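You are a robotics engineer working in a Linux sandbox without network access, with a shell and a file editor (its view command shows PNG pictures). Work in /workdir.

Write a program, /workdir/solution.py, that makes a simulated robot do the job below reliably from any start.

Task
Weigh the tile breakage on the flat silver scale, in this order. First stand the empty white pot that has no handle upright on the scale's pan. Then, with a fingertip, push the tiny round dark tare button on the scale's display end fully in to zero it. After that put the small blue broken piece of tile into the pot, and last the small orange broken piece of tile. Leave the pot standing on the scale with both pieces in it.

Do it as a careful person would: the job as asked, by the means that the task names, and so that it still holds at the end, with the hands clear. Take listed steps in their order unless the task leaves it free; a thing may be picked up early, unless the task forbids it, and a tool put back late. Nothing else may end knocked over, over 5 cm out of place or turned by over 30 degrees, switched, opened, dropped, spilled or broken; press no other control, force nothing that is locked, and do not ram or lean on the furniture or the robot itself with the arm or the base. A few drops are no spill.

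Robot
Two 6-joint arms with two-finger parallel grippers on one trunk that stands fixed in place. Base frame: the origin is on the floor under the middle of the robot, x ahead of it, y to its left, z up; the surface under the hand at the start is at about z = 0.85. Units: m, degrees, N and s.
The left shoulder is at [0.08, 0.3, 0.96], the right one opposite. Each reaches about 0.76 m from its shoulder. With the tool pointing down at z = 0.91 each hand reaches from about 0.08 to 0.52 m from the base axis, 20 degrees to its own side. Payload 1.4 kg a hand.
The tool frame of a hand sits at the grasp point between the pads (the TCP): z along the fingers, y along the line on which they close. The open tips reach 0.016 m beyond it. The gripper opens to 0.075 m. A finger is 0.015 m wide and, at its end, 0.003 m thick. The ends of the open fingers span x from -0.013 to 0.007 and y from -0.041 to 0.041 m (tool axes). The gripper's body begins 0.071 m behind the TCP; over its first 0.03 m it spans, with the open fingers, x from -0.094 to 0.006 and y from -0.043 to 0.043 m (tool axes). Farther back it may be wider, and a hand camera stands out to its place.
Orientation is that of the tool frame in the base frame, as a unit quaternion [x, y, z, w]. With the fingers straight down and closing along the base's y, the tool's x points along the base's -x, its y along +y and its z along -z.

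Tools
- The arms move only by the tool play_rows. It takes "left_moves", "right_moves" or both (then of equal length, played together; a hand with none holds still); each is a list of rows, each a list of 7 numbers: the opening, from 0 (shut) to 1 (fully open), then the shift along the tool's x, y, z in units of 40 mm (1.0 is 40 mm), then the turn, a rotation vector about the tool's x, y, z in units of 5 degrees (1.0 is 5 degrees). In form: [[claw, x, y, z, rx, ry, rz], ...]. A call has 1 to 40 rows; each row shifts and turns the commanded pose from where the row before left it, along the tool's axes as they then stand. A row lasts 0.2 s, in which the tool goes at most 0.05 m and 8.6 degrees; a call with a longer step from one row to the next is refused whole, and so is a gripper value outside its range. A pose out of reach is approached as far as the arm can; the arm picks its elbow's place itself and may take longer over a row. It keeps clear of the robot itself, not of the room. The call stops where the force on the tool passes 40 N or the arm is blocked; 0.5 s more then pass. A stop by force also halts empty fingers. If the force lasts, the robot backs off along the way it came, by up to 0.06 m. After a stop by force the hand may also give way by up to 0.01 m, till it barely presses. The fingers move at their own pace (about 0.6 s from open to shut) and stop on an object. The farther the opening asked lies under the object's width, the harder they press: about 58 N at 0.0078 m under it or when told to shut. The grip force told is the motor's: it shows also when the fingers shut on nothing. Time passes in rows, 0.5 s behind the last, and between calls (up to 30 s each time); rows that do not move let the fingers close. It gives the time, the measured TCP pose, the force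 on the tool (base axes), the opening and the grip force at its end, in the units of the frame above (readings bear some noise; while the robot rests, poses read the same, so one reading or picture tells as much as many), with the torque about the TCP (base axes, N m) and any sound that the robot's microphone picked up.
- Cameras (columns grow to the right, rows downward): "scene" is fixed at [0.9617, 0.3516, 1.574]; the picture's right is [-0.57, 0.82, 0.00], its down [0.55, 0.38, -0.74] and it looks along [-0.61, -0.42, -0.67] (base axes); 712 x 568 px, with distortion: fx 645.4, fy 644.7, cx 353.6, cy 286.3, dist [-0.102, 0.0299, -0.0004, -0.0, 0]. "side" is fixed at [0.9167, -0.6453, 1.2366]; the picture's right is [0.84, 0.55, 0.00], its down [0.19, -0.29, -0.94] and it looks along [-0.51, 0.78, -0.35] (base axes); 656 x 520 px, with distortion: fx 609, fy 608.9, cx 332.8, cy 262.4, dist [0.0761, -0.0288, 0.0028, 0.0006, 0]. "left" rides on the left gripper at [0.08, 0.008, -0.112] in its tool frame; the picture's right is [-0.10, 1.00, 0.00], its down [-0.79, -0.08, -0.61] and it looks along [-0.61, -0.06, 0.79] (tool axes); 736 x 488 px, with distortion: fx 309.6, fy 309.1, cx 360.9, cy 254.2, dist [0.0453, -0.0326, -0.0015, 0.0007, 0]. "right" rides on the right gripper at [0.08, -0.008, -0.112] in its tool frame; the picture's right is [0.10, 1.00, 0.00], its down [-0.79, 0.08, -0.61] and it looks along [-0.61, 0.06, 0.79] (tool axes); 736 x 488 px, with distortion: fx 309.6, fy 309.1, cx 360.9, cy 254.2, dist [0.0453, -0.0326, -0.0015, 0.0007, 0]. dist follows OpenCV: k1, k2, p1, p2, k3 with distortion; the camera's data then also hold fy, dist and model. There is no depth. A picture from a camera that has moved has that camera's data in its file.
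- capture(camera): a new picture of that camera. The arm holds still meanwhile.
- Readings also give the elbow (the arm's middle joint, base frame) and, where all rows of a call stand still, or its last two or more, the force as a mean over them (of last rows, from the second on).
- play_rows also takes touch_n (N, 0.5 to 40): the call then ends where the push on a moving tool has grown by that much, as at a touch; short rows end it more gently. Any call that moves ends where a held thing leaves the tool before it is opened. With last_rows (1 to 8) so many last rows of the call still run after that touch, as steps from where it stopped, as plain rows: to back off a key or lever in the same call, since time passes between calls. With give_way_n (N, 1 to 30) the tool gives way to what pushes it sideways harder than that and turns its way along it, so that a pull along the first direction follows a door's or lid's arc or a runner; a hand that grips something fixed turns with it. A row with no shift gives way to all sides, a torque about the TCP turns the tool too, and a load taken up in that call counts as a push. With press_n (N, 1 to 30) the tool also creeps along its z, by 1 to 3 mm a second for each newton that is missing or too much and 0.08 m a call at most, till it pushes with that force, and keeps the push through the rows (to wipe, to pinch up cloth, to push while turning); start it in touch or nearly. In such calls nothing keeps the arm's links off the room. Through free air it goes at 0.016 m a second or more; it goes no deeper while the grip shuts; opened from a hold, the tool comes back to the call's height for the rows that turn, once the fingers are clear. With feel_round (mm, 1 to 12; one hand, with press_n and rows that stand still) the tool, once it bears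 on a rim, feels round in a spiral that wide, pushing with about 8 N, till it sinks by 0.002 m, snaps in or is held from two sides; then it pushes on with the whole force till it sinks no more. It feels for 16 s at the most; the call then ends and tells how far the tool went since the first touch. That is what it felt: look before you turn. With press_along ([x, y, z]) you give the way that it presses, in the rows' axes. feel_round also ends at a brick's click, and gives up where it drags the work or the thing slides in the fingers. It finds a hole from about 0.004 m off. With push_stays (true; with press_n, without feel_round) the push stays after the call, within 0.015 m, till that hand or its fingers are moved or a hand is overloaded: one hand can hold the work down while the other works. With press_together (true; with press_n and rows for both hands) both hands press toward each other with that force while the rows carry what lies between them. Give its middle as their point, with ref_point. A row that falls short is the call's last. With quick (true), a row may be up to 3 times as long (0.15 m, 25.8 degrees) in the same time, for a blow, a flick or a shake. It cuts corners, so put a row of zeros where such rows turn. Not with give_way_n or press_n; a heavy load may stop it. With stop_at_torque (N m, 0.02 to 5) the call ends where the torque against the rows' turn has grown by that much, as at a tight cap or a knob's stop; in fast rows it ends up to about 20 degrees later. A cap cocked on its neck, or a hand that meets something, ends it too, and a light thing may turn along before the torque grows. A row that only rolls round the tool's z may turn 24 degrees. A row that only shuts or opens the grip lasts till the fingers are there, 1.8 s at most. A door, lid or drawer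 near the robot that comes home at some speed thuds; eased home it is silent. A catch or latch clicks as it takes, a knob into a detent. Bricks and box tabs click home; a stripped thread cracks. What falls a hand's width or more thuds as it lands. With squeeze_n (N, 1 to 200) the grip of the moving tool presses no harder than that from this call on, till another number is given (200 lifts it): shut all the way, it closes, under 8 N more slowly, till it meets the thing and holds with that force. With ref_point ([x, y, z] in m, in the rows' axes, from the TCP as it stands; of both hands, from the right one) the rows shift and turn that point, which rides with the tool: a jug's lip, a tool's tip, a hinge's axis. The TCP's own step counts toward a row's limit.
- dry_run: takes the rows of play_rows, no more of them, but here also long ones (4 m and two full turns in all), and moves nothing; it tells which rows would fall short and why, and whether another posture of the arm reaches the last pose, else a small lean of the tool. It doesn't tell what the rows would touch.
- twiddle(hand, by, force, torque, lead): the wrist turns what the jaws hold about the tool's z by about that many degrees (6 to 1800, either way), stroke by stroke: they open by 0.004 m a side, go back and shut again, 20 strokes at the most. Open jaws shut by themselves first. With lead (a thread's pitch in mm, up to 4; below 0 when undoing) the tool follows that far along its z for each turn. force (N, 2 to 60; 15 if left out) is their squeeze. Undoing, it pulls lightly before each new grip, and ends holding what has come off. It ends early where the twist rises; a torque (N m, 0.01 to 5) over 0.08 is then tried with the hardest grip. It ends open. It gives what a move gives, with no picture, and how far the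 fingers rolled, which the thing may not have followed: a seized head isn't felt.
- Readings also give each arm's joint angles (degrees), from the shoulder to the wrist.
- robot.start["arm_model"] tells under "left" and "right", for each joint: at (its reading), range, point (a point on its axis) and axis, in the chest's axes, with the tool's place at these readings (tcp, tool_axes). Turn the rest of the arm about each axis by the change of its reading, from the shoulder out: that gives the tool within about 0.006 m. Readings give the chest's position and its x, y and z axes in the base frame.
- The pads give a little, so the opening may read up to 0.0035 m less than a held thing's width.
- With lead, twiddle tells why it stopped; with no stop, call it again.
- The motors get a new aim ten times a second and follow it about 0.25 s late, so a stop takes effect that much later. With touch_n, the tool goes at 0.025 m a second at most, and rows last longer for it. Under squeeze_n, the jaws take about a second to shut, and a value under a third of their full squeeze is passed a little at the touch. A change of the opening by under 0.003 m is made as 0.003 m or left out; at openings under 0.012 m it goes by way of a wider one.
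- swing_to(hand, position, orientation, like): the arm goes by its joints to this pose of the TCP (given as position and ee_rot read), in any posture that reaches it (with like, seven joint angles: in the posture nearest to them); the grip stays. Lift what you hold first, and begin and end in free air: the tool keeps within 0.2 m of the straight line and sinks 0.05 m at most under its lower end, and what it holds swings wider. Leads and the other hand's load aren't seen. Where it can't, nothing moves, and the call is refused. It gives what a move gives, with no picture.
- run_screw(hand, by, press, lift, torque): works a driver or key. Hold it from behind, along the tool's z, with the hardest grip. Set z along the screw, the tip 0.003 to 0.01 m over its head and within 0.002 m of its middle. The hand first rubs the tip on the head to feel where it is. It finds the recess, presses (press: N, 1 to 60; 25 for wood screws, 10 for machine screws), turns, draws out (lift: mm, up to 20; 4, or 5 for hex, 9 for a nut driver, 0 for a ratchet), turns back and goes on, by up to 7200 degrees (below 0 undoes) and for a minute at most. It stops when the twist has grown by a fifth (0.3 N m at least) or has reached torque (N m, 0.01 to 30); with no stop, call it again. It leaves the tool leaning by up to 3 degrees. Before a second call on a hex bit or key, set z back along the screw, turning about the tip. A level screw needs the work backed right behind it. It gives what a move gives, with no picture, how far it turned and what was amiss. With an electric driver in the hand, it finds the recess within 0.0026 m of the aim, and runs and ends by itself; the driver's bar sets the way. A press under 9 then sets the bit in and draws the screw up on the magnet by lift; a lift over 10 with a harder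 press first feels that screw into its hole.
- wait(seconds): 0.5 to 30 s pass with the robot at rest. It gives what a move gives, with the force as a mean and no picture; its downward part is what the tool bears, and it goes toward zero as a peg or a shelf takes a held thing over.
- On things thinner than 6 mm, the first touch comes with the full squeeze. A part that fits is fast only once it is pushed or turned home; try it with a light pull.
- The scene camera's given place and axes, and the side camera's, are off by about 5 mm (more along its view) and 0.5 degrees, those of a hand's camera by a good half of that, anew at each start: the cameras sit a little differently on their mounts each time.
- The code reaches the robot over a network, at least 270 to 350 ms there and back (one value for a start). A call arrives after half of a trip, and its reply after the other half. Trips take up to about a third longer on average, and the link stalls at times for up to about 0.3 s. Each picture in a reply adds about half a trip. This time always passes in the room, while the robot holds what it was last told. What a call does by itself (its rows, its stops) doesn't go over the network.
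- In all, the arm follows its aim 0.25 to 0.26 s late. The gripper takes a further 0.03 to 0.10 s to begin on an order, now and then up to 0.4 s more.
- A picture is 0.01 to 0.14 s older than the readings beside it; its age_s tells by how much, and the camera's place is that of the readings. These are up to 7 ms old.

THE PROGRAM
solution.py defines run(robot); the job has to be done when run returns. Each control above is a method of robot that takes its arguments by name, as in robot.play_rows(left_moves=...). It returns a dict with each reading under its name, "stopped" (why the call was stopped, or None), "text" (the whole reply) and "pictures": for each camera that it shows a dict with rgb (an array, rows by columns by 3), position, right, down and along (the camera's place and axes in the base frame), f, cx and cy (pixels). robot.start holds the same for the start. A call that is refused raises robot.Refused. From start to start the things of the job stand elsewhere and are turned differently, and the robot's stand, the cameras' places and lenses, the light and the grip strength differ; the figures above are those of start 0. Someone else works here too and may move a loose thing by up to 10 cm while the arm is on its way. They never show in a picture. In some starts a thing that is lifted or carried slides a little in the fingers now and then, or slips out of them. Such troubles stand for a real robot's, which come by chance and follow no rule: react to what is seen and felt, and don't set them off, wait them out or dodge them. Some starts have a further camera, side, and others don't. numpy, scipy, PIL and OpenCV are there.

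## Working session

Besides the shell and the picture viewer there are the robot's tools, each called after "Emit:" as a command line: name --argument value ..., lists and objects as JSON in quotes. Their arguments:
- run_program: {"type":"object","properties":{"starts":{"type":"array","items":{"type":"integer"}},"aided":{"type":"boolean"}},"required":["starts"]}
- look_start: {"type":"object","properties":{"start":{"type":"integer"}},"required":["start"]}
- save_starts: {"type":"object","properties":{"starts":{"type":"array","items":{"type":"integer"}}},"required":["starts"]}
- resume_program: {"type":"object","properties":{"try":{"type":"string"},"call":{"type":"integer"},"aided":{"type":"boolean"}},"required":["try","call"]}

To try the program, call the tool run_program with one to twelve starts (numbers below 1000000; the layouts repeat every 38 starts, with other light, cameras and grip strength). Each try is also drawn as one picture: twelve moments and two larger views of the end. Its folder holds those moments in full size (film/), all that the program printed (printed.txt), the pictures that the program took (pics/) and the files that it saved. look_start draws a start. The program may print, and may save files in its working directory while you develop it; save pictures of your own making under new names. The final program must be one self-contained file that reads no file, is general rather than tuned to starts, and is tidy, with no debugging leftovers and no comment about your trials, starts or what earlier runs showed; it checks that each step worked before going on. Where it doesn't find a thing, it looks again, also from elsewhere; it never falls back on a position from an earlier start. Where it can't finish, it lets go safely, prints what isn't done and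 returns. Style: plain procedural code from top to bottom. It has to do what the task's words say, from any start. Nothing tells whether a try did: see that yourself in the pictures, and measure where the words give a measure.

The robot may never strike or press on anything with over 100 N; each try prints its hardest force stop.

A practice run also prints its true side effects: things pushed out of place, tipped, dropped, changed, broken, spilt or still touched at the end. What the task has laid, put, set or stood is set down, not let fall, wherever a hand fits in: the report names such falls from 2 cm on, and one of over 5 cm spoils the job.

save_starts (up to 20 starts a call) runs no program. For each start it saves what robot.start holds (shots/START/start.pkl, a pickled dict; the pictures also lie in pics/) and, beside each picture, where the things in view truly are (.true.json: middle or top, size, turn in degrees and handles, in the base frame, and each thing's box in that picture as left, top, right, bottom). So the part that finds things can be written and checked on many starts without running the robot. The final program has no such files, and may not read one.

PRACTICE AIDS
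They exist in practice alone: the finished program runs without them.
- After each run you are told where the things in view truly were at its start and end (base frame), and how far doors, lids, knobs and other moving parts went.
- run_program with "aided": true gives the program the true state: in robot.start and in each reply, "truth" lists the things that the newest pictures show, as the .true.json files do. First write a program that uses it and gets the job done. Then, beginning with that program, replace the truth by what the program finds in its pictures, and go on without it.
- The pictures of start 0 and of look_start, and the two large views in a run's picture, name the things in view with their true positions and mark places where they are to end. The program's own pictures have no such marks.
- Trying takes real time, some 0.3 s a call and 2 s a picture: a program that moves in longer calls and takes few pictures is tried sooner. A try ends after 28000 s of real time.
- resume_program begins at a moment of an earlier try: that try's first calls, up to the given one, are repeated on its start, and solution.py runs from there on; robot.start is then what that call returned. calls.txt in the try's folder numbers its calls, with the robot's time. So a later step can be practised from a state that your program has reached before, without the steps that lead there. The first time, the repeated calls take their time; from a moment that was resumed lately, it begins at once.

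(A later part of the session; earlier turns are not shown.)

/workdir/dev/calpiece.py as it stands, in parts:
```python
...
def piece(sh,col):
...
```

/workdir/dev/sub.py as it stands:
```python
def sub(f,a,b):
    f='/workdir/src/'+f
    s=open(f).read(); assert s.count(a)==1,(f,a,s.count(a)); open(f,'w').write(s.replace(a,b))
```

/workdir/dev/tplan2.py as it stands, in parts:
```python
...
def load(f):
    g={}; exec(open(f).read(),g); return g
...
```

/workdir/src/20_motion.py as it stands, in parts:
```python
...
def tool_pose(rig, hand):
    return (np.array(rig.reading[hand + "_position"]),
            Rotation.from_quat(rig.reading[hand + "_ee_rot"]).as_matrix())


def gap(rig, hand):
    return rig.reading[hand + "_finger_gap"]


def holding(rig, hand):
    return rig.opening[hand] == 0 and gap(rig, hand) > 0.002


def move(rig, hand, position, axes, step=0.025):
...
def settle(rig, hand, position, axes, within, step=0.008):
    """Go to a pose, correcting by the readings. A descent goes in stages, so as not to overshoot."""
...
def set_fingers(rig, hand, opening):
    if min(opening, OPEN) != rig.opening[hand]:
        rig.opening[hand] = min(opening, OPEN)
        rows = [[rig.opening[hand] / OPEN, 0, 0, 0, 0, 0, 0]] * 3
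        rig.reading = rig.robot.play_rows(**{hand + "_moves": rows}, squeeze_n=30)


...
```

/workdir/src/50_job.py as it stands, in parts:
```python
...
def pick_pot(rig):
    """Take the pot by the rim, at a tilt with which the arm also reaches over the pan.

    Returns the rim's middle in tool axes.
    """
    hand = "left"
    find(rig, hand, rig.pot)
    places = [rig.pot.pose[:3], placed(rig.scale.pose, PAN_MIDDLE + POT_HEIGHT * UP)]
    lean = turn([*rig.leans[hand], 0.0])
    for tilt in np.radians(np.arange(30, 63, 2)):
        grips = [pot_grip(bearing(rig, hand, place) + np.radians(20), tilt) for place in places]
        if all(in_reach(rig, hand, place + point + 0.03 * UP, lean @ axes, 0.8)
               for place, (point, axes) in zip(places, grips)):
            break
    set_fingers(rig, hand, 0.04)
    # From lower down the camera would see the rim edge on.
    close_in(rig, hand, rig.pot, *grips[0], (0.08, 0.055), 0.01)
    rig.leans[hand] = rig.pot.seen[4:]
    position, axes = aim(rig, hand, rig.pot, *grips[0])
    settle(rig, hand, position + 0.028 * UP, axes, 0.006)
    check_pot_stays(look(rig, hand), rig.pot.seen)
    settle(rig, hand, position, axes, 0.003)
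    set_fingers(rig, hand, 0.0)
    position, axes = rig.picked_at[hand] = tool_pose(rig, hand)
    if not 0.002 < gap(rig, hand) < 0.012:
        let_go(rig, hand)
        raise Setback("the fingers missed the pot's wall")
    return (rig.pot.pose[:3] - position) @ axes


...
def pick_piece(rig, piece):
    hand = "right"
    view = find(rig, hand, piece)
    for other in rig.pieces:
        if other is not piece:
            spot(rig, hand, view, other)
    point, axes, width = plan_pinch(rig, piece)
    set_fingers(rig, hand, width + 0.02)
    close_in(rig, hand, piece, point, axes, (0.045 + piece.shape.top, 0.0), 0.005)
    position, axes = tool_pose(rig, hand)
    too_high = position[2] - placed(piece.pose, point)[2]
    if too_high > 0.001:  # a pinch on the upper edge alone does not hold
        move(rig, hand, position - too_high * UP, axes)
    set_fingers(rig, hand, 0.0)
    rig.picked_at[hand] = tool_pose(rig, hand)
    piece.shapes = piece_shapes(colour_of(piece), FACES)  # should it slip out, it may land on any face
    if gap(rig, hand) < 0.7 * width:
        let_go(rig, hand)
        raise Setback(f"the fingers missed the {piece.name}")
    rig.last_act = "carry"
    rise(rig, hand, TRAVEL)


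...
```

```bash
cd /workdir && cat > dev/slides.py <<'E'
import pickle,glob,sys,numpy as np
for f in sorted(glob.glob(f'/workdir/runs/{sys.argv[1]}/log.pkl')):
    try: L=pickle.load(open(f,'rb')); L=[(n,k,r) for n,k,r in L]
    except Exception: continue
    s=[]; z0=None
    for n,k,r in L:
        if n=='play_rows' and 'left_moves' in k and k['left_moves'][0][0]>0:
            if s:
                g=[x[0] for x in s]
                if max(g)-min(g)>float(sys.argv[2]): print(f.split('/')[3],' '.join('%d/%+d%s'%(a,b,'' if c is None else '(%+d)'%c) for a,b,c in s))
            s=[]
        elif n=='play_rows' and 'left_moves' in k:
            if not s: z0=r['left_position'][2]
            s.append([round(r['left_finger_gap']*1e4),round((r['left_position'][2]-z0)*1000),None])
        if s and r.get('truth'):
            p=[t for t in r['truth'] if 'pot' in t['name']]
            if p and n=='capture': s[-1][2]=round((p[0]['centre'][2]-0.908)*1000)
E
python3 dev/slides.py '0*' 6; python3 - <<'E'
import cv2,numpy as np,json
d='/workdir/runs/028_start403/pics/'; t=[]
for n in ('108','112','120','122','126','129'):
    im=cv2.rotate(cv2.imread(d+n+'_right.png'),cv2.ROTATE_180)[100:488,150:590].copy()
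    cv2.putText(im,n,(5,25),0,0.8,(0,255,255),2); t.append(im); print(n,json.load(open(d+n+'_right.json'))['position'])
cv2.imwrite('/workdir/dev/m1.png',np.vstack([np.hstack(t[i:i+3]) for i in (0,3)]))
E
```

```text
008_start7 46/+0 46/+29 46/+43 26/+56(+41) 26/+36 26/+40 26/+46(+30) 26/+37 26/+37 26/+36(+21) 26/+36
009_start16 53/+0 52/+29 52/+35 52/+40 44/+59(+49) 44/+29 44/+29(+20) 44/+29
009_start17 61/+0 61/+25 0/+47
009_start17 68/+0 68/+26 68/+43 61/+49(+46) 61/+34 61/+25 61/+25 61/+25(+22) 61/+25
010_start17 61/+0 38/+26 34/+37 34/+44 0/+63 0/+86
011_start32 68/+0 68/+16 68/+46 56/+58(+54) 56/+28 56/+33 56/+35(+30) 56/+28 56/+28 56/+27(+23) 56/+27
011_start34 44/+0 44/+30 44/+38 40/+31(+74) 40/+44 36/+61 36/+14 36/+5 36/+4 36/+4
011_start34 40/+0 40/+36 40/+44 32/+38(+70) 32/+46 32/+24 32/+11 32/+3 32/+3
012_start34 52/+0 44/+27 40/+41 40/+55(+49) 40/+37 40/+26 40/+26 40/+26(+20)
013_start27 48/+0 42/+29 42/+35 42/+46 42/+57(+51) 42/+47 42/+28 42/+28 42/+41(+33) 33/+36 33/+29 33/+29 33/+29(+22)
021_start222 57/+0 57/+23 53/+39 48/+61(+58) 48/+27 48/+35(+30) 48/+37 48/+28 48/+24 48/+25(+23)
021_start225 52/+0 52/+27 52/+44 44/+53(+51) 44/+30 44/+22 44/+22 44/+22(+21)
108 [0.3954, -0.3059, 1.1135]
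112 [0.5391, -0.3875, 0.9596]
120 [0.3094, -0.1829, 1.1195]
122 [0.3931, -0.3035, 1.1158]
126 [0.544, -0.3974, 0.9554]
129 [0.5398, -0.3931, 0.9129]
```

View /workdir/dev/m1.png

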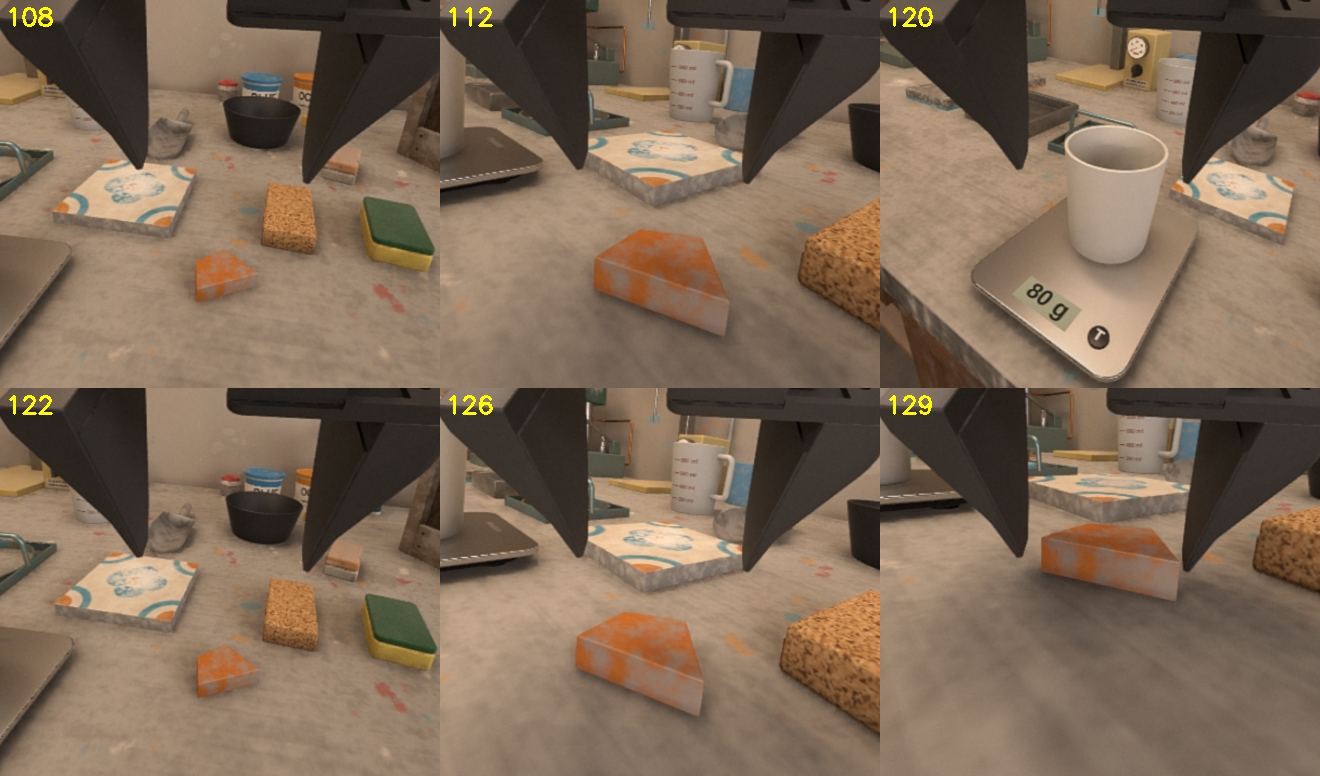

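```bash
cd /workdir && cat > dev/straddle.py <<'E'
"""sideways error (closing direction) of each stage of the descent onto a piece, against the pose of the pinch"""
import pickle,glob,sys,numpy as np
from scipy.spatial.transform import Rotation as R
E=[]
for f in sorted(sum((glob.glob(f'/workdir/runs/{p}/log.pkl') for p in sys.argv[1:]),[])):
    L=pickle.load(open(f,'rb'))
    for i,(n,k,r) in enumerate(L):
        if n=='play_rows' and k.get('squeeze_n') and 'right_moves' in k and k['right_moves'][0][0]==0 and r['right_position'][2]<0.9:
            P=[x[2] for x in L[:i] if x[0]=='play_rows']; end=np.array(P[-1]['right_position']); y=R.from_quat(P[-1]['right_ee_rot']).as_matrix()[:,1]
            for p in P[::-1]:
                d=np.array(p['right_position'])-end
                if d[2]>0.06: break
                E.append((d[2]*1000,abs(d@y)*1000))
E=np.array(E)
for a,b in((2,8),(8,13),(13,22),(22,35),(35,60)):
    e=E[(E[:,0]>=a)&(E[:,0]<b),1]
    if len(e): print(a,b,'n',len(e),'median %.1f  90%% %.1f  max %.1f'%(np.median(e),np.percentile(e,90),e.max()))
E
python3 dev/straddle.py '01[67]_*' '02[0167]_*'
```

```text
2 8 n 49 median 0.7  90% 2.7  max 6.0
8 13 n 20 median 0.7  90% 1.8  max 2.1
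13 22 n 63 median 1.3  90% 2.7  max 5.5
22 35 n 10 median 1.8  90% 3.6  max 6.9
35 60 n 83 median 3.0  90% 6.0  max 11.1
```

```bash
cd /workdir && python3 - <<'E'
import sys; sys.path.insert(0,'dev')
from sub import sub
sub('20_motion.py','''def holding(rig, hand):
    return rig.opening[hand] == 0 and gap(rig, hand) > 0.002
''','''def holding(rig, hand):
    """The pads give, so a thin wall between their very tips leaves hardly any gap."""
    return rig.opening[hand] == 0 and gap(rig, hand) > 0.0003
''')
sub('50_job.py','''    settle(rig, hand, position, axes, 0.003)
    set_fingers(rig, hand, 0.0)
    position, axes = rig.picked_at[hand] = tool_pose(rig, hand)
    if not 0.002 < gap(rig, hand) < 0.012:''','''    settle(rig, hand, position + 0.01 * axes[:, 2], axes, 0.003)  # deep enough to keep a pot that slides
    set_fingers(rig, hand, 0.0)
    position, axes = rig.picked_at[hand] = tool_pose(rig, hand)
    if not 0.002 < gap(rig, hand) < 0.014:''')
sub('50_job.py','''(0.045 + piece.shape.top, 0.0), 0.005)''','''(piece.shape.top + 0.045, piece.shape.top + 0.02, 0.0), 0.005)''')
E
dev/build.sh; cat dev/brief.py | head -30
```

```text
1123 solution.py
"""brief.py NNN: one line a run"""
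import sys,glob,pickle,re,numpy as np
for d in sorted(glob.glob(f'/workdir/runs/{sys.argv[1]}_start*'),key=lambda s:int(s.split('start')[1])):
    try: N=open(d+'/notes.txt').read().split('\n')
    except Exception: continue
    q={}
    for l in N:
        m=re.match(r'\[(\d+)\] fit (\w+) (\w+) q ([\d.]+)',l)
        if m and (m[2]!='spot' or m[3]=='scale'): q.setdefault(m[2][:4]+'.'+m[3][:3],[]).append(float(m[4]))
    sf=[float(l.split()[3]) for l in N if 'same_figures' in l]
    print(d.split('/')[-1],' '.join(f'{k} {min(v):.2f}' for k,v in q.items()),'| same>=%.2f diff<=%.2f'%(min([s for s in sf if s>.7]+[1]),max([s for s in sf if s<=.7]+[0])),'| searches',sum('search' in l for l in N),*[l[:70] for l in N if 'STOPPED' in l or 'SETBACK' in l])
```

Emit:
run_program --starts '[17,384,403,7,27,32]' --aided true

```text
start 17: the program ran to its end; ended at 229 s after 124 calls; force stops 0; side effects: none; picture: runs/030_start17/film.png
truly, at the start (base frame, m): mixing pot middle [0.523, 0.214, 0.908], turned -88.0 degrees; kitchen scale pan top [0.608, -0.05, 0.868], turned -90.0 degrees; kitchen scale tare button middle [0.504, -0.105, 0.869], slid to -0.0 (shut 0.0, open 0.002); broken tile piece middle [0.531, -0.297, 0.859], turned -132.0 degrees; broken tile piece middle [0.688, -0.308, 0.859], turned 30.0 degrees; kitchen scale middle [0.59, -0.05, 0.859], turned -90.0 degrees; sanding block middle [0.8, -0.37, 0.865], turned -5.0 degrees; cloth drawer middle [0.688, -0.07, 0.698], slid to 0.0 (shut 0.0, open 0.36); sample drawer middle [0.688, -0.54, 0.698], slid to 0.0 (shut 0.0, open 0.36); sponge middle [0.79, -0.5, 0.866]; flower tile middle [0.82, -0.15, 0.859], turned -92.0 degrees
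truly, at the end (base frame, m): mixing pot middle [0.614, -0.047, 0.926], turned -114.0 degrees; kitchen scale pan top [0.608, -0.05, 0.868], turned -90.0 degrees; kitchen scale tare button middle [0.504, -0.105, 0.869], slid to -0.0 (shut 0.0, open 0.002); broken tile piece middle [0.61, -0.047, 0.899], turned 32.0 degrees
truly, parts that move: kitchen scale tare button slides from 0 (shut) to 2 (open) mm: -0 at the start, -0 to 2 on the way, -0 at the end; cloth drawer slides from 0 (shut) to 360 (open) mm: 0 at the start, 0 to 0 on the way, 0 at the end; sample drawer slides from 0 (shut) to 360 (open) mm: 0 at the start, 0 to 0 on the way, 0 at the end; tool drawer slides from 0 (shut) to 360 (open) mm: 0 at the start, 0 to 0 on the way, 0 at the end

start 384: the program ran to its end; ended at 236 s after 127 calls; force stops 0; side effects: none; picture: runs/030_start384/film.png
truly, at the start (base frame, m): mixing pot middle [0.516, 0.225, 0.908], turned 84.0 degrees; kitchen scale pan top [0.558, 0.0, 0.868], turned -90.0 degrees; kitchen scale tare button middle [0.454, -0.055, 0.869], slid to -0.0 (shut 0.0, open 0.002); broken tile piece middle [0.463, -0.155, 0.859], turned 10.0 degrees; broken tile piece middle [0.631, -0.169, 0.859], turned 74.0 degrees; kitchen scale middle [0.54, 0.0, 0.859], turned -90.0 degrees; sanding block middle [0.75, -0.32, 0.865], turned -5.0 degrees; sample drawer middle [0.638, -0.49, 0.698], slid to 0.0 (shut 0.0, open 0.36); sponge middle [0.74, -0.45, 0.866]; paint brush middle [0.57, -0.65, 0.858], turned -85.0 degrees; cloth drawer middle [0.638, -0.02, 0.698], slid to 0.0 (shut 0.0, open 0.36); flower tile middle [0.77, -0.1, 0.859], turned -92.0 degrees; tool drawer middle [0.638, 0.525, 0.698], slid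 to 0.0 (shut 0.0, open 0.36)
truly, at the end (base frame, m): mixing pot middle [0.563, 0.003, 0.926], turned 60.0 degrees; kitchen scale pan top [0.558, 0.0, 0.868], turned -90.0 degrees; kitchen scale tare button middle [0.454, -0.055, 0.869], slid to -0.0 (shut 0.0, open 0.002); broken tile piece middle [0.55, 0.008, 0.899], turned 106.0 degrees; paint brush middle [0.57, -0.65, 0.858], turned -85.0 degrees
truly, parts that move: kitchen scale tare button slides from 0 (shut) to 2 (open) mm: -0 at the start, -0 to 2 on the way, -0 at the end; sample drawer slides from 0 (shut) to 360 (open) mm: 0 at the start, 0 to 0 on the way, 0 at the end; cloth drawer slides from 0 (shut) to 360 (open) mm: 0 at the start, 0 to 0 on the way, 0 at the end; tool drawer slides from 0 (shut) to 360 (open) mm: 0 at the start, 0 to 0 on the way, 0 at the end

start 403: the program ran to its end; ended at 293 s after 166 calls; force stops 0; side effects: none; picture: runs/030_start403/film.png
truly, at the start (base frame, m): mixing pot middle [0.51, 0.237, 0.908], turned -65.0 degrees; kitchen scale pan top [0.558, -0.05, 0.868], turned -90.0 degrees; kitchen scale tare button middle [0.454, -0.105, 0.869], slid to -0.0 (shut 0.0, open 0.002); broken tile piece middle [0.573, -0.195, 0.859], turned -80.0 degrees; broken tile piece middle [0.644, -0.293, 0.859], turned -67.0 degrees; kitchen scale middle [0.54, -0.05, 0.859], turned -90.0 degrees; sanding block middle [0.75, -0.37, 0.865], turned -5.0 degrees; cloth drawer middle [0.638, -0.07, 0.698], slid to 0.0 (shut 0.0, open 0.36); sample drawer middle [0.638, -0.54, 0.698], slid to 0.0 (shut 0.0, open 0.36); sponge middle [0.74, -0.5, 0.866]; flower tile middle [0.77, -0.15, 0.859], turned -92.0 degrees; tool drawer middle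 [0.638, 0.475, 0.698], slid to 0.0 (shut 0.0, open 0.36); paint brush middle [0.57, -0.7, 0.858], turned -85.0 degrees
truly, at the end (base frame, m): mixing pot middle [0.566, -0.045, 0.926], turned -100.0 degrees; kitchen scale tare button middle [0.454, -0.105, 0.869], slid to -0.0 (shut 0.0, open 0.002); broken tile piece middle [0.579, -0.049, 0.881], turned -97.0 degrees; paint brush middle [0.57, -0.7, 0.858], turned -85.0 degrees
truly, parts that move: kitchen scale tare button slides from 0 (shut) to 2 (open) mm: -0 at the start, -0 to 2 on the way, -0 at the end; cloth drawer slides from 0 (shut) to 360 (open) mm: 0 at the start, 0 to 0 on the way, 0 at the end; sample drawer slides from 0 (shut) to 360 (open) mm: 0 at the start, 0 to 0 on the way, 0 at the end; tool drawer slides from 0 (shut) to 360 (open) mm: 0 at the start, 0 to 0 on the way, 0 at the end
Setback: the pot is no longer where it was

start 7: the program ran to its end; ended at 229 s after 127 calls; force stops 0; side effects: none; picture: runs/030_start7/film.png
truly, at the start (base frame, m): mixing pot middle [0.521, 0.167, 0.908], turned 4.0 degrees; kitchen scale pan top [0.558, -0.1, 0.868], turned -90.0 degrees; kitchen scale tare button middle [0.454, -0.155, 0.869], slid to -0.0 (shut 0.0, open 0.002); broken tile piece middle [0.512, -0.234, 0.859], turned 100.0 degrees; broken tile piece middle [0.654, -0.336, 0.859], turned 19.0 degrees; kitchen scale middle [0.54, -0.1, 0.859], turned -90.0 degrees; tool drawer middle [0.638, 0.425, 0.698], slid to 0.0 (shut 0.0, open 0.36); cloth drawer middle [0.638, -0.12, 0.698], slid to 0.0 (shut 0.0, open 0.36); sanding block middle [0.75, -0.42, 0.865], turned -5.0 degrees; flower tile middle [0.77, -0.2, 0.859], turned -92.0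 degrees; hand mould middle [0.79, 0.27, 0.867], turned -90.0 degrees; sample drawer middle [0.638, -0.59, 0.698], slid to 0.0 (shut 0.0, open 0.36); unpressed blue-faced cake middle [0.77, 0.5, 0.863], turned -87.0 degrees; sponge middle [0.74, -0.55, 0.866]
truly, at the end (base frame, m): mixing pot middle [0.572, -0.099, 0.926], turned -20.0 degrees; kitchen scale pan top [0.558, -0.1, 0.868], turned -90.0 degrees; kitchen scale tare button middle [0.454, -0.155, 0.869], slid to -0.0 (shut 0.0, open 0.002); broken tile piece middle [0.574, -0.083, 0.899], turned 5.0 degrees
truly, parts that move: kitchen scale tare button slides from 0 (shut) to 2 (open) mm: -0 at the start, -0 to 2 on the way, -0 at the end; tool drawer slides from 0 (shut) to 360 (open) mm: 0 at the start, 0 to 0 on the way, 0 at the end; cloth drawer slides from 0 (shut) to 360 (open) mm: 0 at the start, 0 to 0 on the way, 0 at the end; sample drawer slides from 0 (shut) to 360 (open) mm: 0 at the start, 0 to 0 on the way, 0 at the end

start 27: the program ran to its end; ended at 245 s after 140 calls; force stops 0; side effects: none; picture: runs/030_start27/film.png
truly, at the start (base frame, m): mixing pot middle [0.529, 0.113, 0.908], turned 6.0 degrees; kitchen scale pan top [0.558, -0.05, 0.868], turned -90.0 degrees; kitchen scale tare button middle [0.454, -0.105, 0.869], slid to -0.0 (shut 0.0, open 0.002); broken tile piece middle [0.44, -0.292, 0.859], turned -164.0 degrees; broken tile piece middle [0.554, -0.353, 0.859], turned -144.0 degrees; kitchen scale middle [0.54, -0.05, 0.859], turned -90.0 degrees; tool drawer middle [0.638, 0.475, 0.698], slid to 0.0 (shut 0.0, open 0.36); sanding block middle [0.75, -0.37, 0.865], turned -5.0 degrees; cloth drawer middle [0.638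, -0.07, 0.698], slid to 0.0 (shut 0.0, open 0.36); sample drawer middle [0.638, -0.54, 0.698], slid to 0.0 (shut 0.0, open 0.36); hand mould middle [0.79, 0.32, 0.867], turned -90.0 degrees; sponge middle [0.74, -0.5, 0.866]; flower tile middle [0.77, -0.15, 0.859], turned -92.0 degrees; ring stencil middle [0.78, 0.1, 0.883], turned -86.0 degrees; paint brush middle [0.57, -0.7, 0.858], turned -85.0 degrees
truly, at the end (base frame, m): mixing pot middle [0.566, -0.048, 0.926], turned -5.0 degrees; kitchen scale pan top [0.558, -0.05, 0.868], turned -90.0 degrees; kitchen scale tare button middle [0.454, -0.105, 0.869], slid to -0.0 (shut 0.0, open 0.002); paint brush middle [0.57, -0.7, 0.858], turned -85.0 degrees
truly, parts that move: kitchen scale tare button slides from 0 (shut) to 2 (open) mm: -0 at the start, -0 to 2 on the way, -0 at the end; tool drawer slides from 0 (shut) to 360 (open) mm: 0 at the start, 0 to 0 on the way, 0 at the end; cloth drawer slides from 0 (shut) to 360 (open) mm: 0 at the start, 0 to 0 on the way, 0 at the end; sample drawer slides from 0 (shut) to 360 (open) mm: 0 at the start, 0 to 0 on the way, 0 at the end

start 32: the program ran to its end; ended at 231 s after 126 calls; force stops 0; side effects: none; picture: runs/030_start32/film.png
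truly, at the start (base frame, m): mixing pot middle [0.606, 0.139, 0.908], turned -152.0 degrees; kitchen scale pan top [0.608, -0.05, 0.868], turned -90.0 degrees; kitchen scale tare button middle [0.504, -0.105, 0.869], slid to -0.0 (shut 0.0, open 0.002); broken tile piece middle [0.49, -0.249, 0.859], turned -169.0 degrees; broken tile piece middle [0.631, -0.301, 0.859], turned -57.0 degrees; kitchen scale middle [0.59, -0.05, 0.859], turned -90.0 degrees; tool drawer middle [0.688, 0.475, 0.698], slid to 0.0 (shut 0.0, open 0.36); sanding block middle [0.8, -0.37, 0.865], turned -5.0 degrees; cloth drawer middle [0.688, -0.07, 0.698], slid to 0.0 (shut 0.0, open 0.36); sample drawer middle [0.688, -0.54, 0.698], slid to 0.0 (shut 0.0, open 0.36); sponge middle [0.79, -0.5, 0.866]; hand mould middle [0.84, 0.32, 0.867], turned -90.0 degrees
truly, at the end (base frame, m): mixing pot middle [0.621, -0.048, 0.926], turned -168.0 degrees; kitchen scale tare button middle [0.504, -0.105, 0.869], slid to -0.0 (shut 0.0, open 0.002)
truly, parts that move: kitchen scale tare button slides from 0 (shut) to 2 (open) mm: -0 at the start, -0 to 2 on the way, -0 at the end; tool drawer slides from 0 (shut) to 360 (open) mm: 0 at the start, 0 to 0 on the way, 0 at the end; cloth drawer slides from 0 (shut) to 360 (open) mm: 0 at the start, 0 to 0 on the way, 0 at the end; sample drawer slides from 0 (shut) to 360 (open) mm: 0 at the start, 0 to 0 on the way, 0 at the end
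```

```bash
cd /workdir && python3 dev/brief.py 030; python3 dev/slides.py '030_*' -1; python3 dev/straddle.py '030_*'; grep -h "set_fingers right 0.0 0.0[1-9]" runs/030_*/notes.txt | awk '{printf "%s ",$5}'; echo; grep -h pot_is_on_pan runs/030_*/notes.txt | grep True | cut -d' ' -f4- | awk 'NR%4==1' | tr '\n' ' '; python3 dev/rel.py 030 | cut -c1-150
```

```text
030_start7 spot.sca 0.79 foll.pot 0.74 stan.pot 0.77 foll.sca 0.79 foll.blu 0.61 held.blu 0.72 foll.ora 0.69 held.ora 0.82 | same>=0.99 diff<=0.26 | searches 9
030_start17 spot.sca 0.78 foll.pot 0.82 stan.pot 0.77 foll.sca 0.77 foll.blu 0.61 held.blu 0.71 foll.ora 0.66 held.ora 0.84 | same>=1.00 diff<=0.25 | searches 9
030_start27 spot.sca 0.81 foll.pot 0.79 stan.pot 0.75 foll.sca 0.77 foll.blu 0.70 held.blu 0.71 foll.ora 0.68 held.ora 0.74 | same>=1.00 diff<=0.24 | searches 9
030_start32 spot.sca 0.82 foll.pot 0.81 stan.pot 0.79 foll.sca 0.80 foll.blu 0.73 held.blu 0.81 foll.ora 0.64 held.ora 0.66 | same>=1.00 diff<=0.22 | searches 9
030_start384 spot.sca 0.75 foll.pot 0.86 stan.pot 0.79 foll.sca 0.75 foll.blu 0.66 held.blu 0.73 foll.ora 0.73 held.ora 0.73 | same>=0.99 diff<=0.29 | searches 9
030_start403 spot.sca 0.73 foll.pot 0.70 stan.pot 0.78 foll.sca 0.70 foll.blu 0.75 held.blu 0.72 foll.ora 0.81 held.ora 0.77 | same>=1.00 diff<=0.22 | searches 10 [45] check_pot_stays SETBACK the pot is no longer where it was [45] close_in SETBACK the pot is no longer where it was
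030_start17 76/+0 76/+25 76/+42 76/+55(+52) 76/+31 76/+23 76/+22 76/+21(+18)
030_start27 57/+0 57/+26 57/+38 57/+58(+55) 57/+39 57/+22 57/+27 57/+35(+30) 57/+25 57/+23 57/+22 57/+22(+19)
030_start32 62/+0 50/+21 50/+40 50/+58(+49) 40/+34 40/+34 40/+33 40/+32(+22)
030_start384 50/+0 50/+27 50/+42 50/+56(+55) 50/+23 50/+20 50/+20 50/+19(+19)
030_start403 50/+0 50/+25 50/+43 50/+57(+54) 50/+22 50/+21 50/+22 50/+21(+18)
030_start403 56/+0 56/+17 56/+24 58/+29(+46) 58/+9 58/+1 58/+1 58/+1(+19)
030_start7 59/+0 59/+23 59/+42 53/+58(+53) 51/+34 51/+34 51/+34(+28) 51/+31 51/+29 51/+27 51/+26(+21)
2 8 n 5 median 1.0  90% 1.6  max 1.8
8 13 n 4 median 1.0  90% 1.6  max 1.7
13 22 n 7 median 1.8  90% 4.1  max 4.3
22 35 n 8 median 1.9  90% 4.7  max 5.5
35 60 n 12 median 3.6  90% 8.6  max 9.5
0.0429 0.0445 0.0432 0.0432 0.0428 0.044 0.0427 0.0569 0.0572 0.059 0.0445 0.0427 
[0.0012, -0.0007, 0.0033] [0.004, -0.0018, 0.0029] [0.0093, -0.0019, 0.003] [-0.0018, -0.003, 0.0023] [-0.0035, -0.0005, 0.0025] [0.0048, 0.0019, 0.0021] [0.0108, -0.0022, 0.0028] 030_start17 
030_start27 
030_start32 
030_start384 
030_start403 
030_start7 
```

```bash
cd /workdir && cat dev/build.sh && dev/build.sh final && cp solution.py dev/final_v3.py && wc solution.py && awk '{ if (length($0) > m) m = length($0) } END { print m }' solution.py && python3 -m pyflakes solution.py; ls runs | tail -5
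```

```text
#!/bin/sh
cd /workdir
if [ "$1" = final ]; then cat src/*.py > solution.py; else cat src/*.py dev/wrap.py > solution.py; fi
python3 -m py_compile solution.py && wc -l solution.py
1063 solution.py
 1063  6437 50562 solution.py
112
030_start27
030_start32
030_start384
030_start403
030_start7
python3.13: No module named pyflakes
```

```bash
cd /workdir && sed -n 1,420p solution.py
```

```text
"""Weigh the tile breakage: pot on the scale, tare, blue piece in, orange piece in.

The left hand carries the pot by its rim; the right hand presses the button and carries the
pieces. The fixed cameras tell roughly where things are. Each last approach is steered by
fitting the thing's outline in the hand's own camera, which is first calibrated against the
fingers. Lengths are in metres and angles in radians, unless they are named otherwise.

A thing's pose is [x, y, z, yaw, lean about x, lean about y]. In a hand's camera the lean
also takes up the difference between the hand's true and its read orientation.
"""
from itertools import product
from types import SimpleNamespace

import cv2
import numpy as np
from scipy.spatial.transform import Rotation

UP = np.array([0.0, 0.0, 1.0])
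BENCH = 0.85
TRAVEL = 1.05  # at this height a hand and its load clear the pot on the scale
ROUNDS = 16  # steps of the job, with those that have to be done again
SURE = 0.55  # the least quality at which the fit of an outline is believed
LIKELY = 0.47  # the same, right where the thing was a moment ago
GLARE = 3.55  # a view's brightness from which its colours are not to be trusted
# The part of the bench that is searched, as the middles of square cells.
CELL = 0.2
CELLS = np.array(list(product((0.35, 0.55, 0.75), np.arange(-0.5, 0.51, CELL), [BENCH])))

# The pot; its origin is the middle of the rim.
POT_HEIGHT, POT_RIM, POT_WALL, POT_TAPER, POT_FOOT = 0.115, 0.050, 0.004, 0.068, 0.0432
# The scale; its origin is the middle of its top, x points away from the display end.
SCALE_HEIGHT, SCALE_HALF = 0.018, np.array([0.1095, 0.0846])
PAN_MIDDLE = np.array([0.017, 0.0, 0.0])
BUTTON, BUTTON_RADIUS, BUTTON_RISE = np.array([-0.087, -0.055, 0.0]), 0.0091, 0.003
DISPLAY = np.array([[-99.5, -30.2, 0], [-99.5, 30.2, 0], [-75, 30.2, 0], [-75, -30.2, 0]]) / 1000
# A piece of tile; however it lies, its origin is this high above the ground under it.
PIECE_HEIGHT = 0.018
PIECE = np.array([[x, y, z] for z in (9, -9)
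                  for x, y in ((-32.5, -22), (32.6, -22), (9.7, 21.8), (-24.5, 11))]) / 1000
# Its faces, the broad ones first; seen from outside, their vertices run anticlockwise.
FACES = [[5, 4, 7, 6], [0, 1, 2, 3], [1, 0, 4, 5], [2, 1, 5, 6], [3, 2, 6, 7], [0, 3, 7, 4]]

# The gripper, in tool axes. A finger's outline is as its camera sees it, with y from the pad.
OPEN = 0.075
FINGER = np.array([[6.7, 19.2, -40.1], [6.7, 7.3, -11.6], [6.7, 2.5, 15.1], [6.7, 0, 15.1],
                   [-5.4, 0, 14.9], [-22.9, 0, -8.1], [-38.2, 0, -33.1]]) / 1000
TIP, PAD, CAMERA = FINGER[3], np.array([-0.001, 0.0, 0.008]), np.array([0.08, 0.0, -0.112])

# How each kind of line shows: the gains for an inner side that is brighter, greener or warmer
# than the outer one, for a step of brightness either way, and for a thin bright streak.
GAINS = {"edge": (0, 0, 0, 10, 0), "ridge": (0, 0, 0, 0, 14), "crease": (0, 0, 0, 7, 28),
         "bright": (12, 0, 0, 0, 0), "dark": (-5, 0, 0, 0, 0), "finger": (-8, 0, 0, 0, 0),
         "display": (0, 25, 0, 4, 0), "blue": (0, 12, -2.5, 0, 0), "orange": (0, -10, 3, 0, 0)}


class Setback(Exception):
    """Something went wrong; the step is to be tried again from how things now stand."""


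# ---------------------------------------------------------------- geometry

def unit(v):
    return v / (np.linalg.norm(v, axis=-1, keepdims=True) + 1e-12)


def along(heading):
    return np.array([np.cos(heading), np.sin(heading), 0.0])


def turn(vector):
    return cv2.Rodrigues(np.asarray(vector, float))[0]


def turn_between(start, end):
    """Rotation vector, in base axes, that takes one orientation to the other."""
    return Rotation.from_matrix(end @ start.T).as_rotvec()


def lean_of(pose):
    return turn([pose[4], pose[5], 0.0])


def axes_of(pose):
    return lean_of(pose) @ turn(pose[3] * UP)


def placed(pose, points):
    return points @ axes_of(pose).T + pose[:3]


def relative(pose, points):
    return (points - pose[:3]) @ axes_of(pose)


def tool_axes(heading, tilt, roll=0.0):
    """Fingers down and tilted towards the heading; with no roll they close on a level line."""
    return turn(heading * UP) @ turn([roll, 0.0, 0.0]) @ turn([0.0, np.pi - tilt, 0.0])


def grid(half, step, heights=(0.0,)):
    steps = np.arange(-half, half + 1e-9, step)
    return np.array(np.meshgrid(steps, steps, heights)).reshape(3, -1).T


def arc(middle, radius, first=0.0, last=2 * np.pi, count=16):
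    angles = np.linspace(first, last, count + 1)
    radius = radius / np.cos((last - first) / count / 2)
    return middle + radius * np.c_[np.cos(angles), np.sin(angles), 0 * angles]


def side_normals(corners):
    """Outward normals of a level polygon whose corners run anticlockwise."""
    return unit(np.cross(np.roll(corners, -1, 0) - corners, UP))


def face_normal(corners):
    return unit(np.cross(corners[1] - corners[0], corners[2] - corners[1]))


def hand_points(opening):
    """Points on the fingers, the gripper's body and its camera, in tool axes."""
    back = np.arange(-TIP[2], 0.07, 0.004)
    front = np.interp(back, [-0.015, 0.008, 0.033, 0.066], [-0.0054, -0.023, -0.038, -0.06])
    thick = np.interp(back, [-0.015, 0.012, 0.04, 0.05], [0.003, 0.0073, 0.019, 0.025])
    finger = np.vstack([np.c_[front + share * (TIP[0] - front), opening / 2 + part * thick, -back]
                        for share, part in ((0, 0), (0, 0.5), (0.5, 0.75), (1, 1), (1, 0))])
    body = list(product(np.linspace(-0.094, 0.006, 6), np.linspace(-0.045, 0.045, 5), (-0.071, -0.1)))
    camera = CAMERA + list(product((-0.04, -0.018, 0.018), (-0.026, 0.026), (-0.018, 0.018)))
    return np.vstack([finger, finger * [1, -1, 1], body, camera])


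def room(points, things):
    """How far these points stay from the things, each taken as an upright prism."""
    least = np.inf
    for thing in things:
        local, normals = relative(thing.pose, points), side_normals(thing.shape.corners)
        beside = local @ normals.T - np.sum(thing.shape.corners * normals, 1)
        least = min(least, np.maximum(beside.max(1), local[:, 2] - thing.shape.top).min())
    return least


def lies_on(pose, thing):
    return room(np.array([[*pose[:2], BENCH]]), [thing]) < 0


# ---------------------------------------------------------------- the arms

def arm_of(start, hand):
    """The six moving joints of an arm, in the base frame."""
    model = start["arm_model"][hand]
    chest, axes = np.array(start["chest position"]), np.array(start["chest axes"])
    used = [i for i, (low, high) in enumerate(model["range"]) if high > low]
    return SimpleNamespace(
        at=np.radians(model["at"])[used], limits=np.radians(model["range"])[used],
        points=np.array(model["point"])[used] @ axes + chest,
        directions=unit(np.array(model["axis"])[used] @ axes),
        tcp=np.array(model["tcp"]) @ axes + chest,
        tool=Rotation.from_matrix((np.array(model["tool_axes"]) @ axes).T).as_matrix())


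def in_reach(rig, hand, position, axes, bend=0.65):
    """Whether the arm gets to a pose with some degrees to spare at every joint."""
    arm = rig.arms[hand]
    low, high = arm.limits[:, 0] + 0.06, arm.limits[:, 1] - 0.06
    low[2] = bend  # a nearly straight elbow follows small corrections badly
    angles = np.clip(arm.at, low, high)
    for _ in range(30):
        rotation, shift, points, directions = np.eye(3), np.zeros(3), [], []
        for point, direction, change in zip(arm.points, arm.directions, angles - arm.at):
            points.append(rotation @ point + shift)
            directions.append(rotation @ direction)
            rotation = rotation @ turn(direction * change)
            shift = points[-1] - rotation @ point
        tcp = rotation @ arm.tcp + shift
        error = np.r_[position - tcp, 0.3 * turn_between(rotation @ arm.tool, axes)]
        if np.linalg.norm(error) < 5e-4:
            return True
        directions = np.array(directions)
        jacobian = np.r_[np.cross(directions, tcp - np.array(points)).T, 0.3 * directions.T]
        step = np.linalg.solve(jacobian.T @ jacobian + 2e-5 * np.eye(6), jacobian.T @ error)
        angles = np.clip(angles + step / max(1.0, np.abs(step).max() / 0.4), low, high)
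    return False


def bearing(rig, hand, position):
    """Heading from the shoulder to a place."""
    x, y = position[:2] - rig.arms[hand].points[0, :2]
    return np.arctan2(y, x)


def leaned(rig, hand, position, axes, bend=0.65):
    """These axes, leaned outwards no more than the arm needs to reach the place."""
    hinge = np.cross(along(bearing(rig, hand, position)), UP)
    for angle in np.radians(np.arange(0, 70, 2)):
        if in_reach(rig, hand, position, turn(angle * hinge) @ axes, bend):
            return turn(angle * hinge) @ axes
    raise Setback(f"a place is out of the {hand} arm's reach")


def tool_pose(rig, hand):
    return (np.array(rig.reading[hand + "_position"]),
            Rotation.from_quat(rig.reading[hand + "_ee_rot"]).as_matrix())


def gap(rig, hand):
    return rig.reading[hand + "_finger_gap"]


def holding(rig, hand):
    """The pads give, so a thin wall between their very tips leaves hardly any gap."""
    return rig.opening[hand] == 0 and gap(rig, hand) > 0.0003


def move(rig, hand, position, axes, step=0.025):
    """Go straight to a pose, to within the joints' friction, in rows of at most this length.

    The way is taken from the readings, so the arm's sag is made up for. The rows are in the
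    commanded axes, which are therefore kept track of; since a row that falls short takes the
    command back with it, that track is also drawn towards the readings.
    """
    now, now_axes = tool_pose(rig, hand)
    shift, rotation = position - now, turn_between(now_axes, axes)
    commanded, rows = rig.commanded[hand], []
    count = int(np.ceil(max(np.linalg.norm(shift) / step, np.linalg.norm(rotation) / (4 * step), 1)))
    for _ in range(count):
        rows.append([rig.opening[hand] / OPEN, *(commanded.T @ shift / count / 0.04),
                     *(np.degrees(commanded.T @ rotation) / count / 5)])
        commanded = turn(rotation / count) @ commanded
    for first in range(0, count, 40):
        rig.reading = rig.robot.play_rows(**{hand + "_moves": np.array(rows[first:first + 40]).tolist()})
        if rig.reading["stopped"]:
            rig.commanded[hand] = tool_pose(rig, hand)[1]
            raise Setback(rig.reading["stopped"])
    now, now_axes = tool_pose(rig, hand)
    rig.commanded[hand] = turn(turn_between(commanded, now_axes) / 5) @ commanded
    if np.linalg.norm(now - position) > 0.06:
        raise Setback(f"the {hand} hand fell short")


def settle(rig, hand, position, axes, within, step=0.008):
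    """Go to a pose, correcting by the readings. A descent goes in stages, so as not to overshoot."""
    for _ in range(4):
        now, now_axes = tool_pose(rig, hand)
        angle = np.linalg.norm(turn_between(now_axes, axes))
        if np.linalg.norm(position - now) < within and angle < 0.02 + 4 * within:
            break
        move(rig, hand, position + 0.4 * max(now[2] - position[2] - 0.008, 0) * UP, axes, step)


def rise(rig, hand, height):
    """Go straight up to a height: the first centimetres without turning, if the arm can."""
    position, axes = tool_pose(rig, hand)
    if height - position[2] > 0.06:
        move(rig, hand, position + 0.04 * UP, leaned(rig, hand, position + 0.04 * UP, axes, 0.5), 0.014)
    if height - position[2] > 0.012:
        position[2] = height
        settle(rig, hand, position, leaned(rig, hand, position, axes), 0.015, 0.02)


def travel(rig, hand, position, axes):
    """Go to a pose by way of the height at which nothing is in the way."""
    rise(rig, hand, TRAVEL)
    above = np.r_[position[:2], max(position[2], TRAVEL)]
    settle(rig, hand, above, leaned(rig, hand, above, axes), 0.02, 0.025)
    if position[2] < TRAVEL - 0.005:
        move(rig, hand, position, leaned(rig, hand, position, axes), 0.02)


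def park(rig, hand):
    position = np.array([0.28, 0.45 if hand == "left" else -0.45, TRAVEL])
    travel(rig, hand, position, tool_axes(bearing(rig, hand, position), np.radians(15)))


def set_fingers(rig, hand, opening):
    if min(opening, OPEN) != rig.opening[hand]:
        rig.opening[hand] = min(opening, OPEN)
        rows = [[rig.opening[hand] / OPEN, 0, 0, 0, 0, 0, 0]] * 3
        rig.reading = rig.robot.play_rows(**{hand + "_moves": rows}, squeeze_n=30)


def let_go(rig, hand):
    set_fingers(rig, hand, gap(rig, hand) + 0.02)
    rise(rig, hand, TRAVEL)


# ---------------------------------------------------------------- pictures

def make_view(picture):
    """An undistorted picture with its camera. The fourth channel marks usable pixels."""
    lens = np.array([[picture["f"], 0, picture["cx"]],
                     [0, picture.get("fy", picture["f"]), picture["cy"]], [0, 0, 1.0]])
    distortion = np.array(picture.get("dist", np.zeros(5)), float)
    rgb = cv2.undistort(picture["rgb"], lens, distortion)
    usable = cv2.undistort(np.ones(rgb.shape[:2], np.float32), lens, distortion) > 0.99
    usable = cv2.erode(usable.astype(np.uint8), np.ones((5, 5), np.uint8), borderValue=0)
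    smooth = cv2.GaussianBlur(rgb.astype(np.float32), (0, 0), 0.7)
    red, green, blue = cv2.split(0.85 * np.log(smooth + 15) - 0.2 * np.log(270 - smooth))  # spreads highlights
    channels = np.dstack([(red + green + blue) / 3, green - 0.6 * red - 0.4 * blue, red - blue, usable])
    axes = Rotation.from_matrix(np.array([picture[k] for k in ("right", "down", "along")]).T)
    return SimpleNamespace(channels=channels.astype(np.float32), lens=lens, axes=axes.as_matrix(),
                           position=np.array(picture["position"]), tool=None)


def pixels(view, points):
    seen = (points - view.position) @ view.axes @ view.lens.T
    return seen[..., :2] / np.maximum(seen[..., 2:], 1e-3)


def pixels_per_metre(view, place):
    return view.lens[0, 0] / np.linalg.norm(place[:3] - view.position)


def sample(view, at):
    return cv2.remap(view.channels, np.clip(at, -9, 9999).astype(np.float32), None, cv2.INTER_LINEAR)


def calibrate_mount(rig, hand, view):
    """Find how the hand's camera truly sits, from where it shows the fingers."""
    position, axes = tool_pose(rig, hand)
    local = SimpleNamespace(channels=view.channels, lens=view.lens, axes=axes.T @ view.axes,
                            position=axes.T @ (view.position - position))
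    outline = finger_outline(gap(rig, hand))
    shifts = grid(0.01, 0.00125, np.arange(-0.01, 0.0101, 0.00125))
    start = np.r_[shifts[scores(local, outline, np.zeros(6), shifts, 2.5).argmax()], 0, 0, 0]
    pose, quality = refine(local, outline, start, np.zeros(6), np.full(6, 0.003))
    if quality > rig.mounts[hand].quality:
        rig.mounts[hand] = SimpleNamespace(pose=pose, quality=quality)


def look(rig, camera, load=None):
    """A new view. A hand's camera is corrected for its mount; the gripper and its load are masked."""
    view = make_view(rig.robot.capture(camera=camera)["pictures"][camera])
    if camera not in rig.arms:
        return view
    if rig.mounts[camera].quality < 0.95 and gap(rig, camera) > OPEN - 0.001:
        calibrate_mount(rig, camera, view)
    position, axes = view.tool = tool_pose(rig, camera)
    mount = rig.mounts[camera].pose
    correction = axes @ axes_of(mount).T @ axes.T
    view.axes = correction @ view.axes
    view.position = position + correction @ (view.position - position - axes @ mount[:3])
    half = gap(rig, camera) / 2
    root = [[0.007, 0.024, -0.045], [0.007, 0.025, -0.066], [-0.06, 0, -0.066], [-0.06, 0.025, -0.066]]
    body = [[x, y, z] for x, z in ((0.007, -0.056), (-0.09, -0.066), (0.03, -0.09)) for y in (0.01, -half)]
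    mask = np.zeros(view.channels.shape[:2], np.uint8)
    parts = [(part + np.array([0, half, 0])) * [1, side, 1]
             for part in (FINGER[1:6], np.r_[FINGER[[1, 5]], root], body) for side in (-1, 1)]
    for part in parts + ([] if load is None else [load]):
        corners = pixels(view, part @ axes.T + position)
        cv2.fillConvexPoly(mask, cv2.convexHull(np.round(corners).astype(np.int32)), 1)
    view.channels[..., 3] *= 1 - cv2.dilate(mask, np.ones((7, 7), np.uint8))
    return view


# ---------------------------------------------------------------- outlines
# An outline is a function of the eye's place in the thing's own axes. It lists marks:
# (kind, point, direction of the line there, a point on the line's inner side, weight).

def line(kind, corners, inside, spacing, weight=1.0):
    marks = []
    for a, b in zip(corners[:-1], corners[1:]):
        count = max(1, round(np.linalg.norm(b - a) / spacing))
        marks += [(kind, a + (i + 0.5) / count * (b - a), b - a, inside, weight) for i in range(count)]
    return marks


def finger_outline(opening):
    marks = []
    for side in (-1, 1):
        corners = (FINGER + [0, opening / 2, 0]) * [1, side, 1]
        for part, weight in ((corners[:3], 1), (corners[2:4], 3), (corners[3:], 1)):
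            marks += line("finger", part, corners.mean(0), 0.004, weight)
    return lambda eye: marks


def pot_outline(eye):
    outer = POT_RIM + 0.0014
    towards = np.arctan2(eye[1], eye[0])
    spread = np.arccos(np.clip((outer + POT_TAPER * eye[2]) / np.hypot(eye[0], eye[1]), -1, 0.98))
    marks = line("ridge", arc(0 * UP, POT_RIM, count=48), 0 * UP, 1)
    for angle in (towards - spread, towards + spread):
        out = np.array([np.cos(angle), np.sin(angle), 0])
        flank = [out * (outer - POT_TAPER * depth) - depth * UP for depth in (0.008, 0.1)]
        marks += line("edge", flank, -0.05 * UP, 0.008, 0.6)
    foot = arc(-0.1114 * UP, POT_FOOT, towards - 0.8 * spread, towards + 0.8 * spread, 12)
    return marks + line("bright", foot, -0.08 * UP, 1, 0.8)


def scale_outline(eye):
    rounding = 0.018
    corners = np.vstack([
        arc(np.r_[signs * (SCALE_HALF - rounding), -0.0024], rounding,
            k * np.pi / 2, (k + 1) * np.pi / 2, 3)
        for k, signs in enumerate(np.array([[1, 1], [-1, 1], [-1, -1], [1, -1]]))])
    return (line("dark", arc(BUTTON, BUTTON_RADIUS), BUTTON, 1, 1.5)
            + line("display", DISPLAY[[0, 1, 2, 3, 0]], DISPLAY.mean(0), 0.005)
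            + line("edge", np.r_[corners, corners[:1]], 0 * UP, 0.012, 0.5))


def piece_outline(colour, vertices):
    normals = [face_normal(vertices[face]) for face in FACES]

    def outline(eye):
        edges = [edge for face, normal in zip(FACES, normals) if normal @ unit(eye - vertices[face[0]]) > 0.03
                 for edge in zip(face, face[1:] + face[:1])]
        marks = []
        for a, b in edges:
            if (b, a) not in edges:
                marks += line(colour, vertices[[a, b]], vertices.mean(0), 0.004)
            elif a < b and a // 4 == b // 4:  # only the creases round a broad face show well
                marks += line("crease", vertices[[a, b]], vertices.mean(0), 0.004, 0.6)
        return marks
    return outline


# ---------------------------------------------------------------- fitting outlines

def draw_marks(view, outline, pose):
    """An outline's marks in a view, with their outward normals in the picture."""
    kinds, *rest = zip(*outline(relative(pose, view.position)))
```

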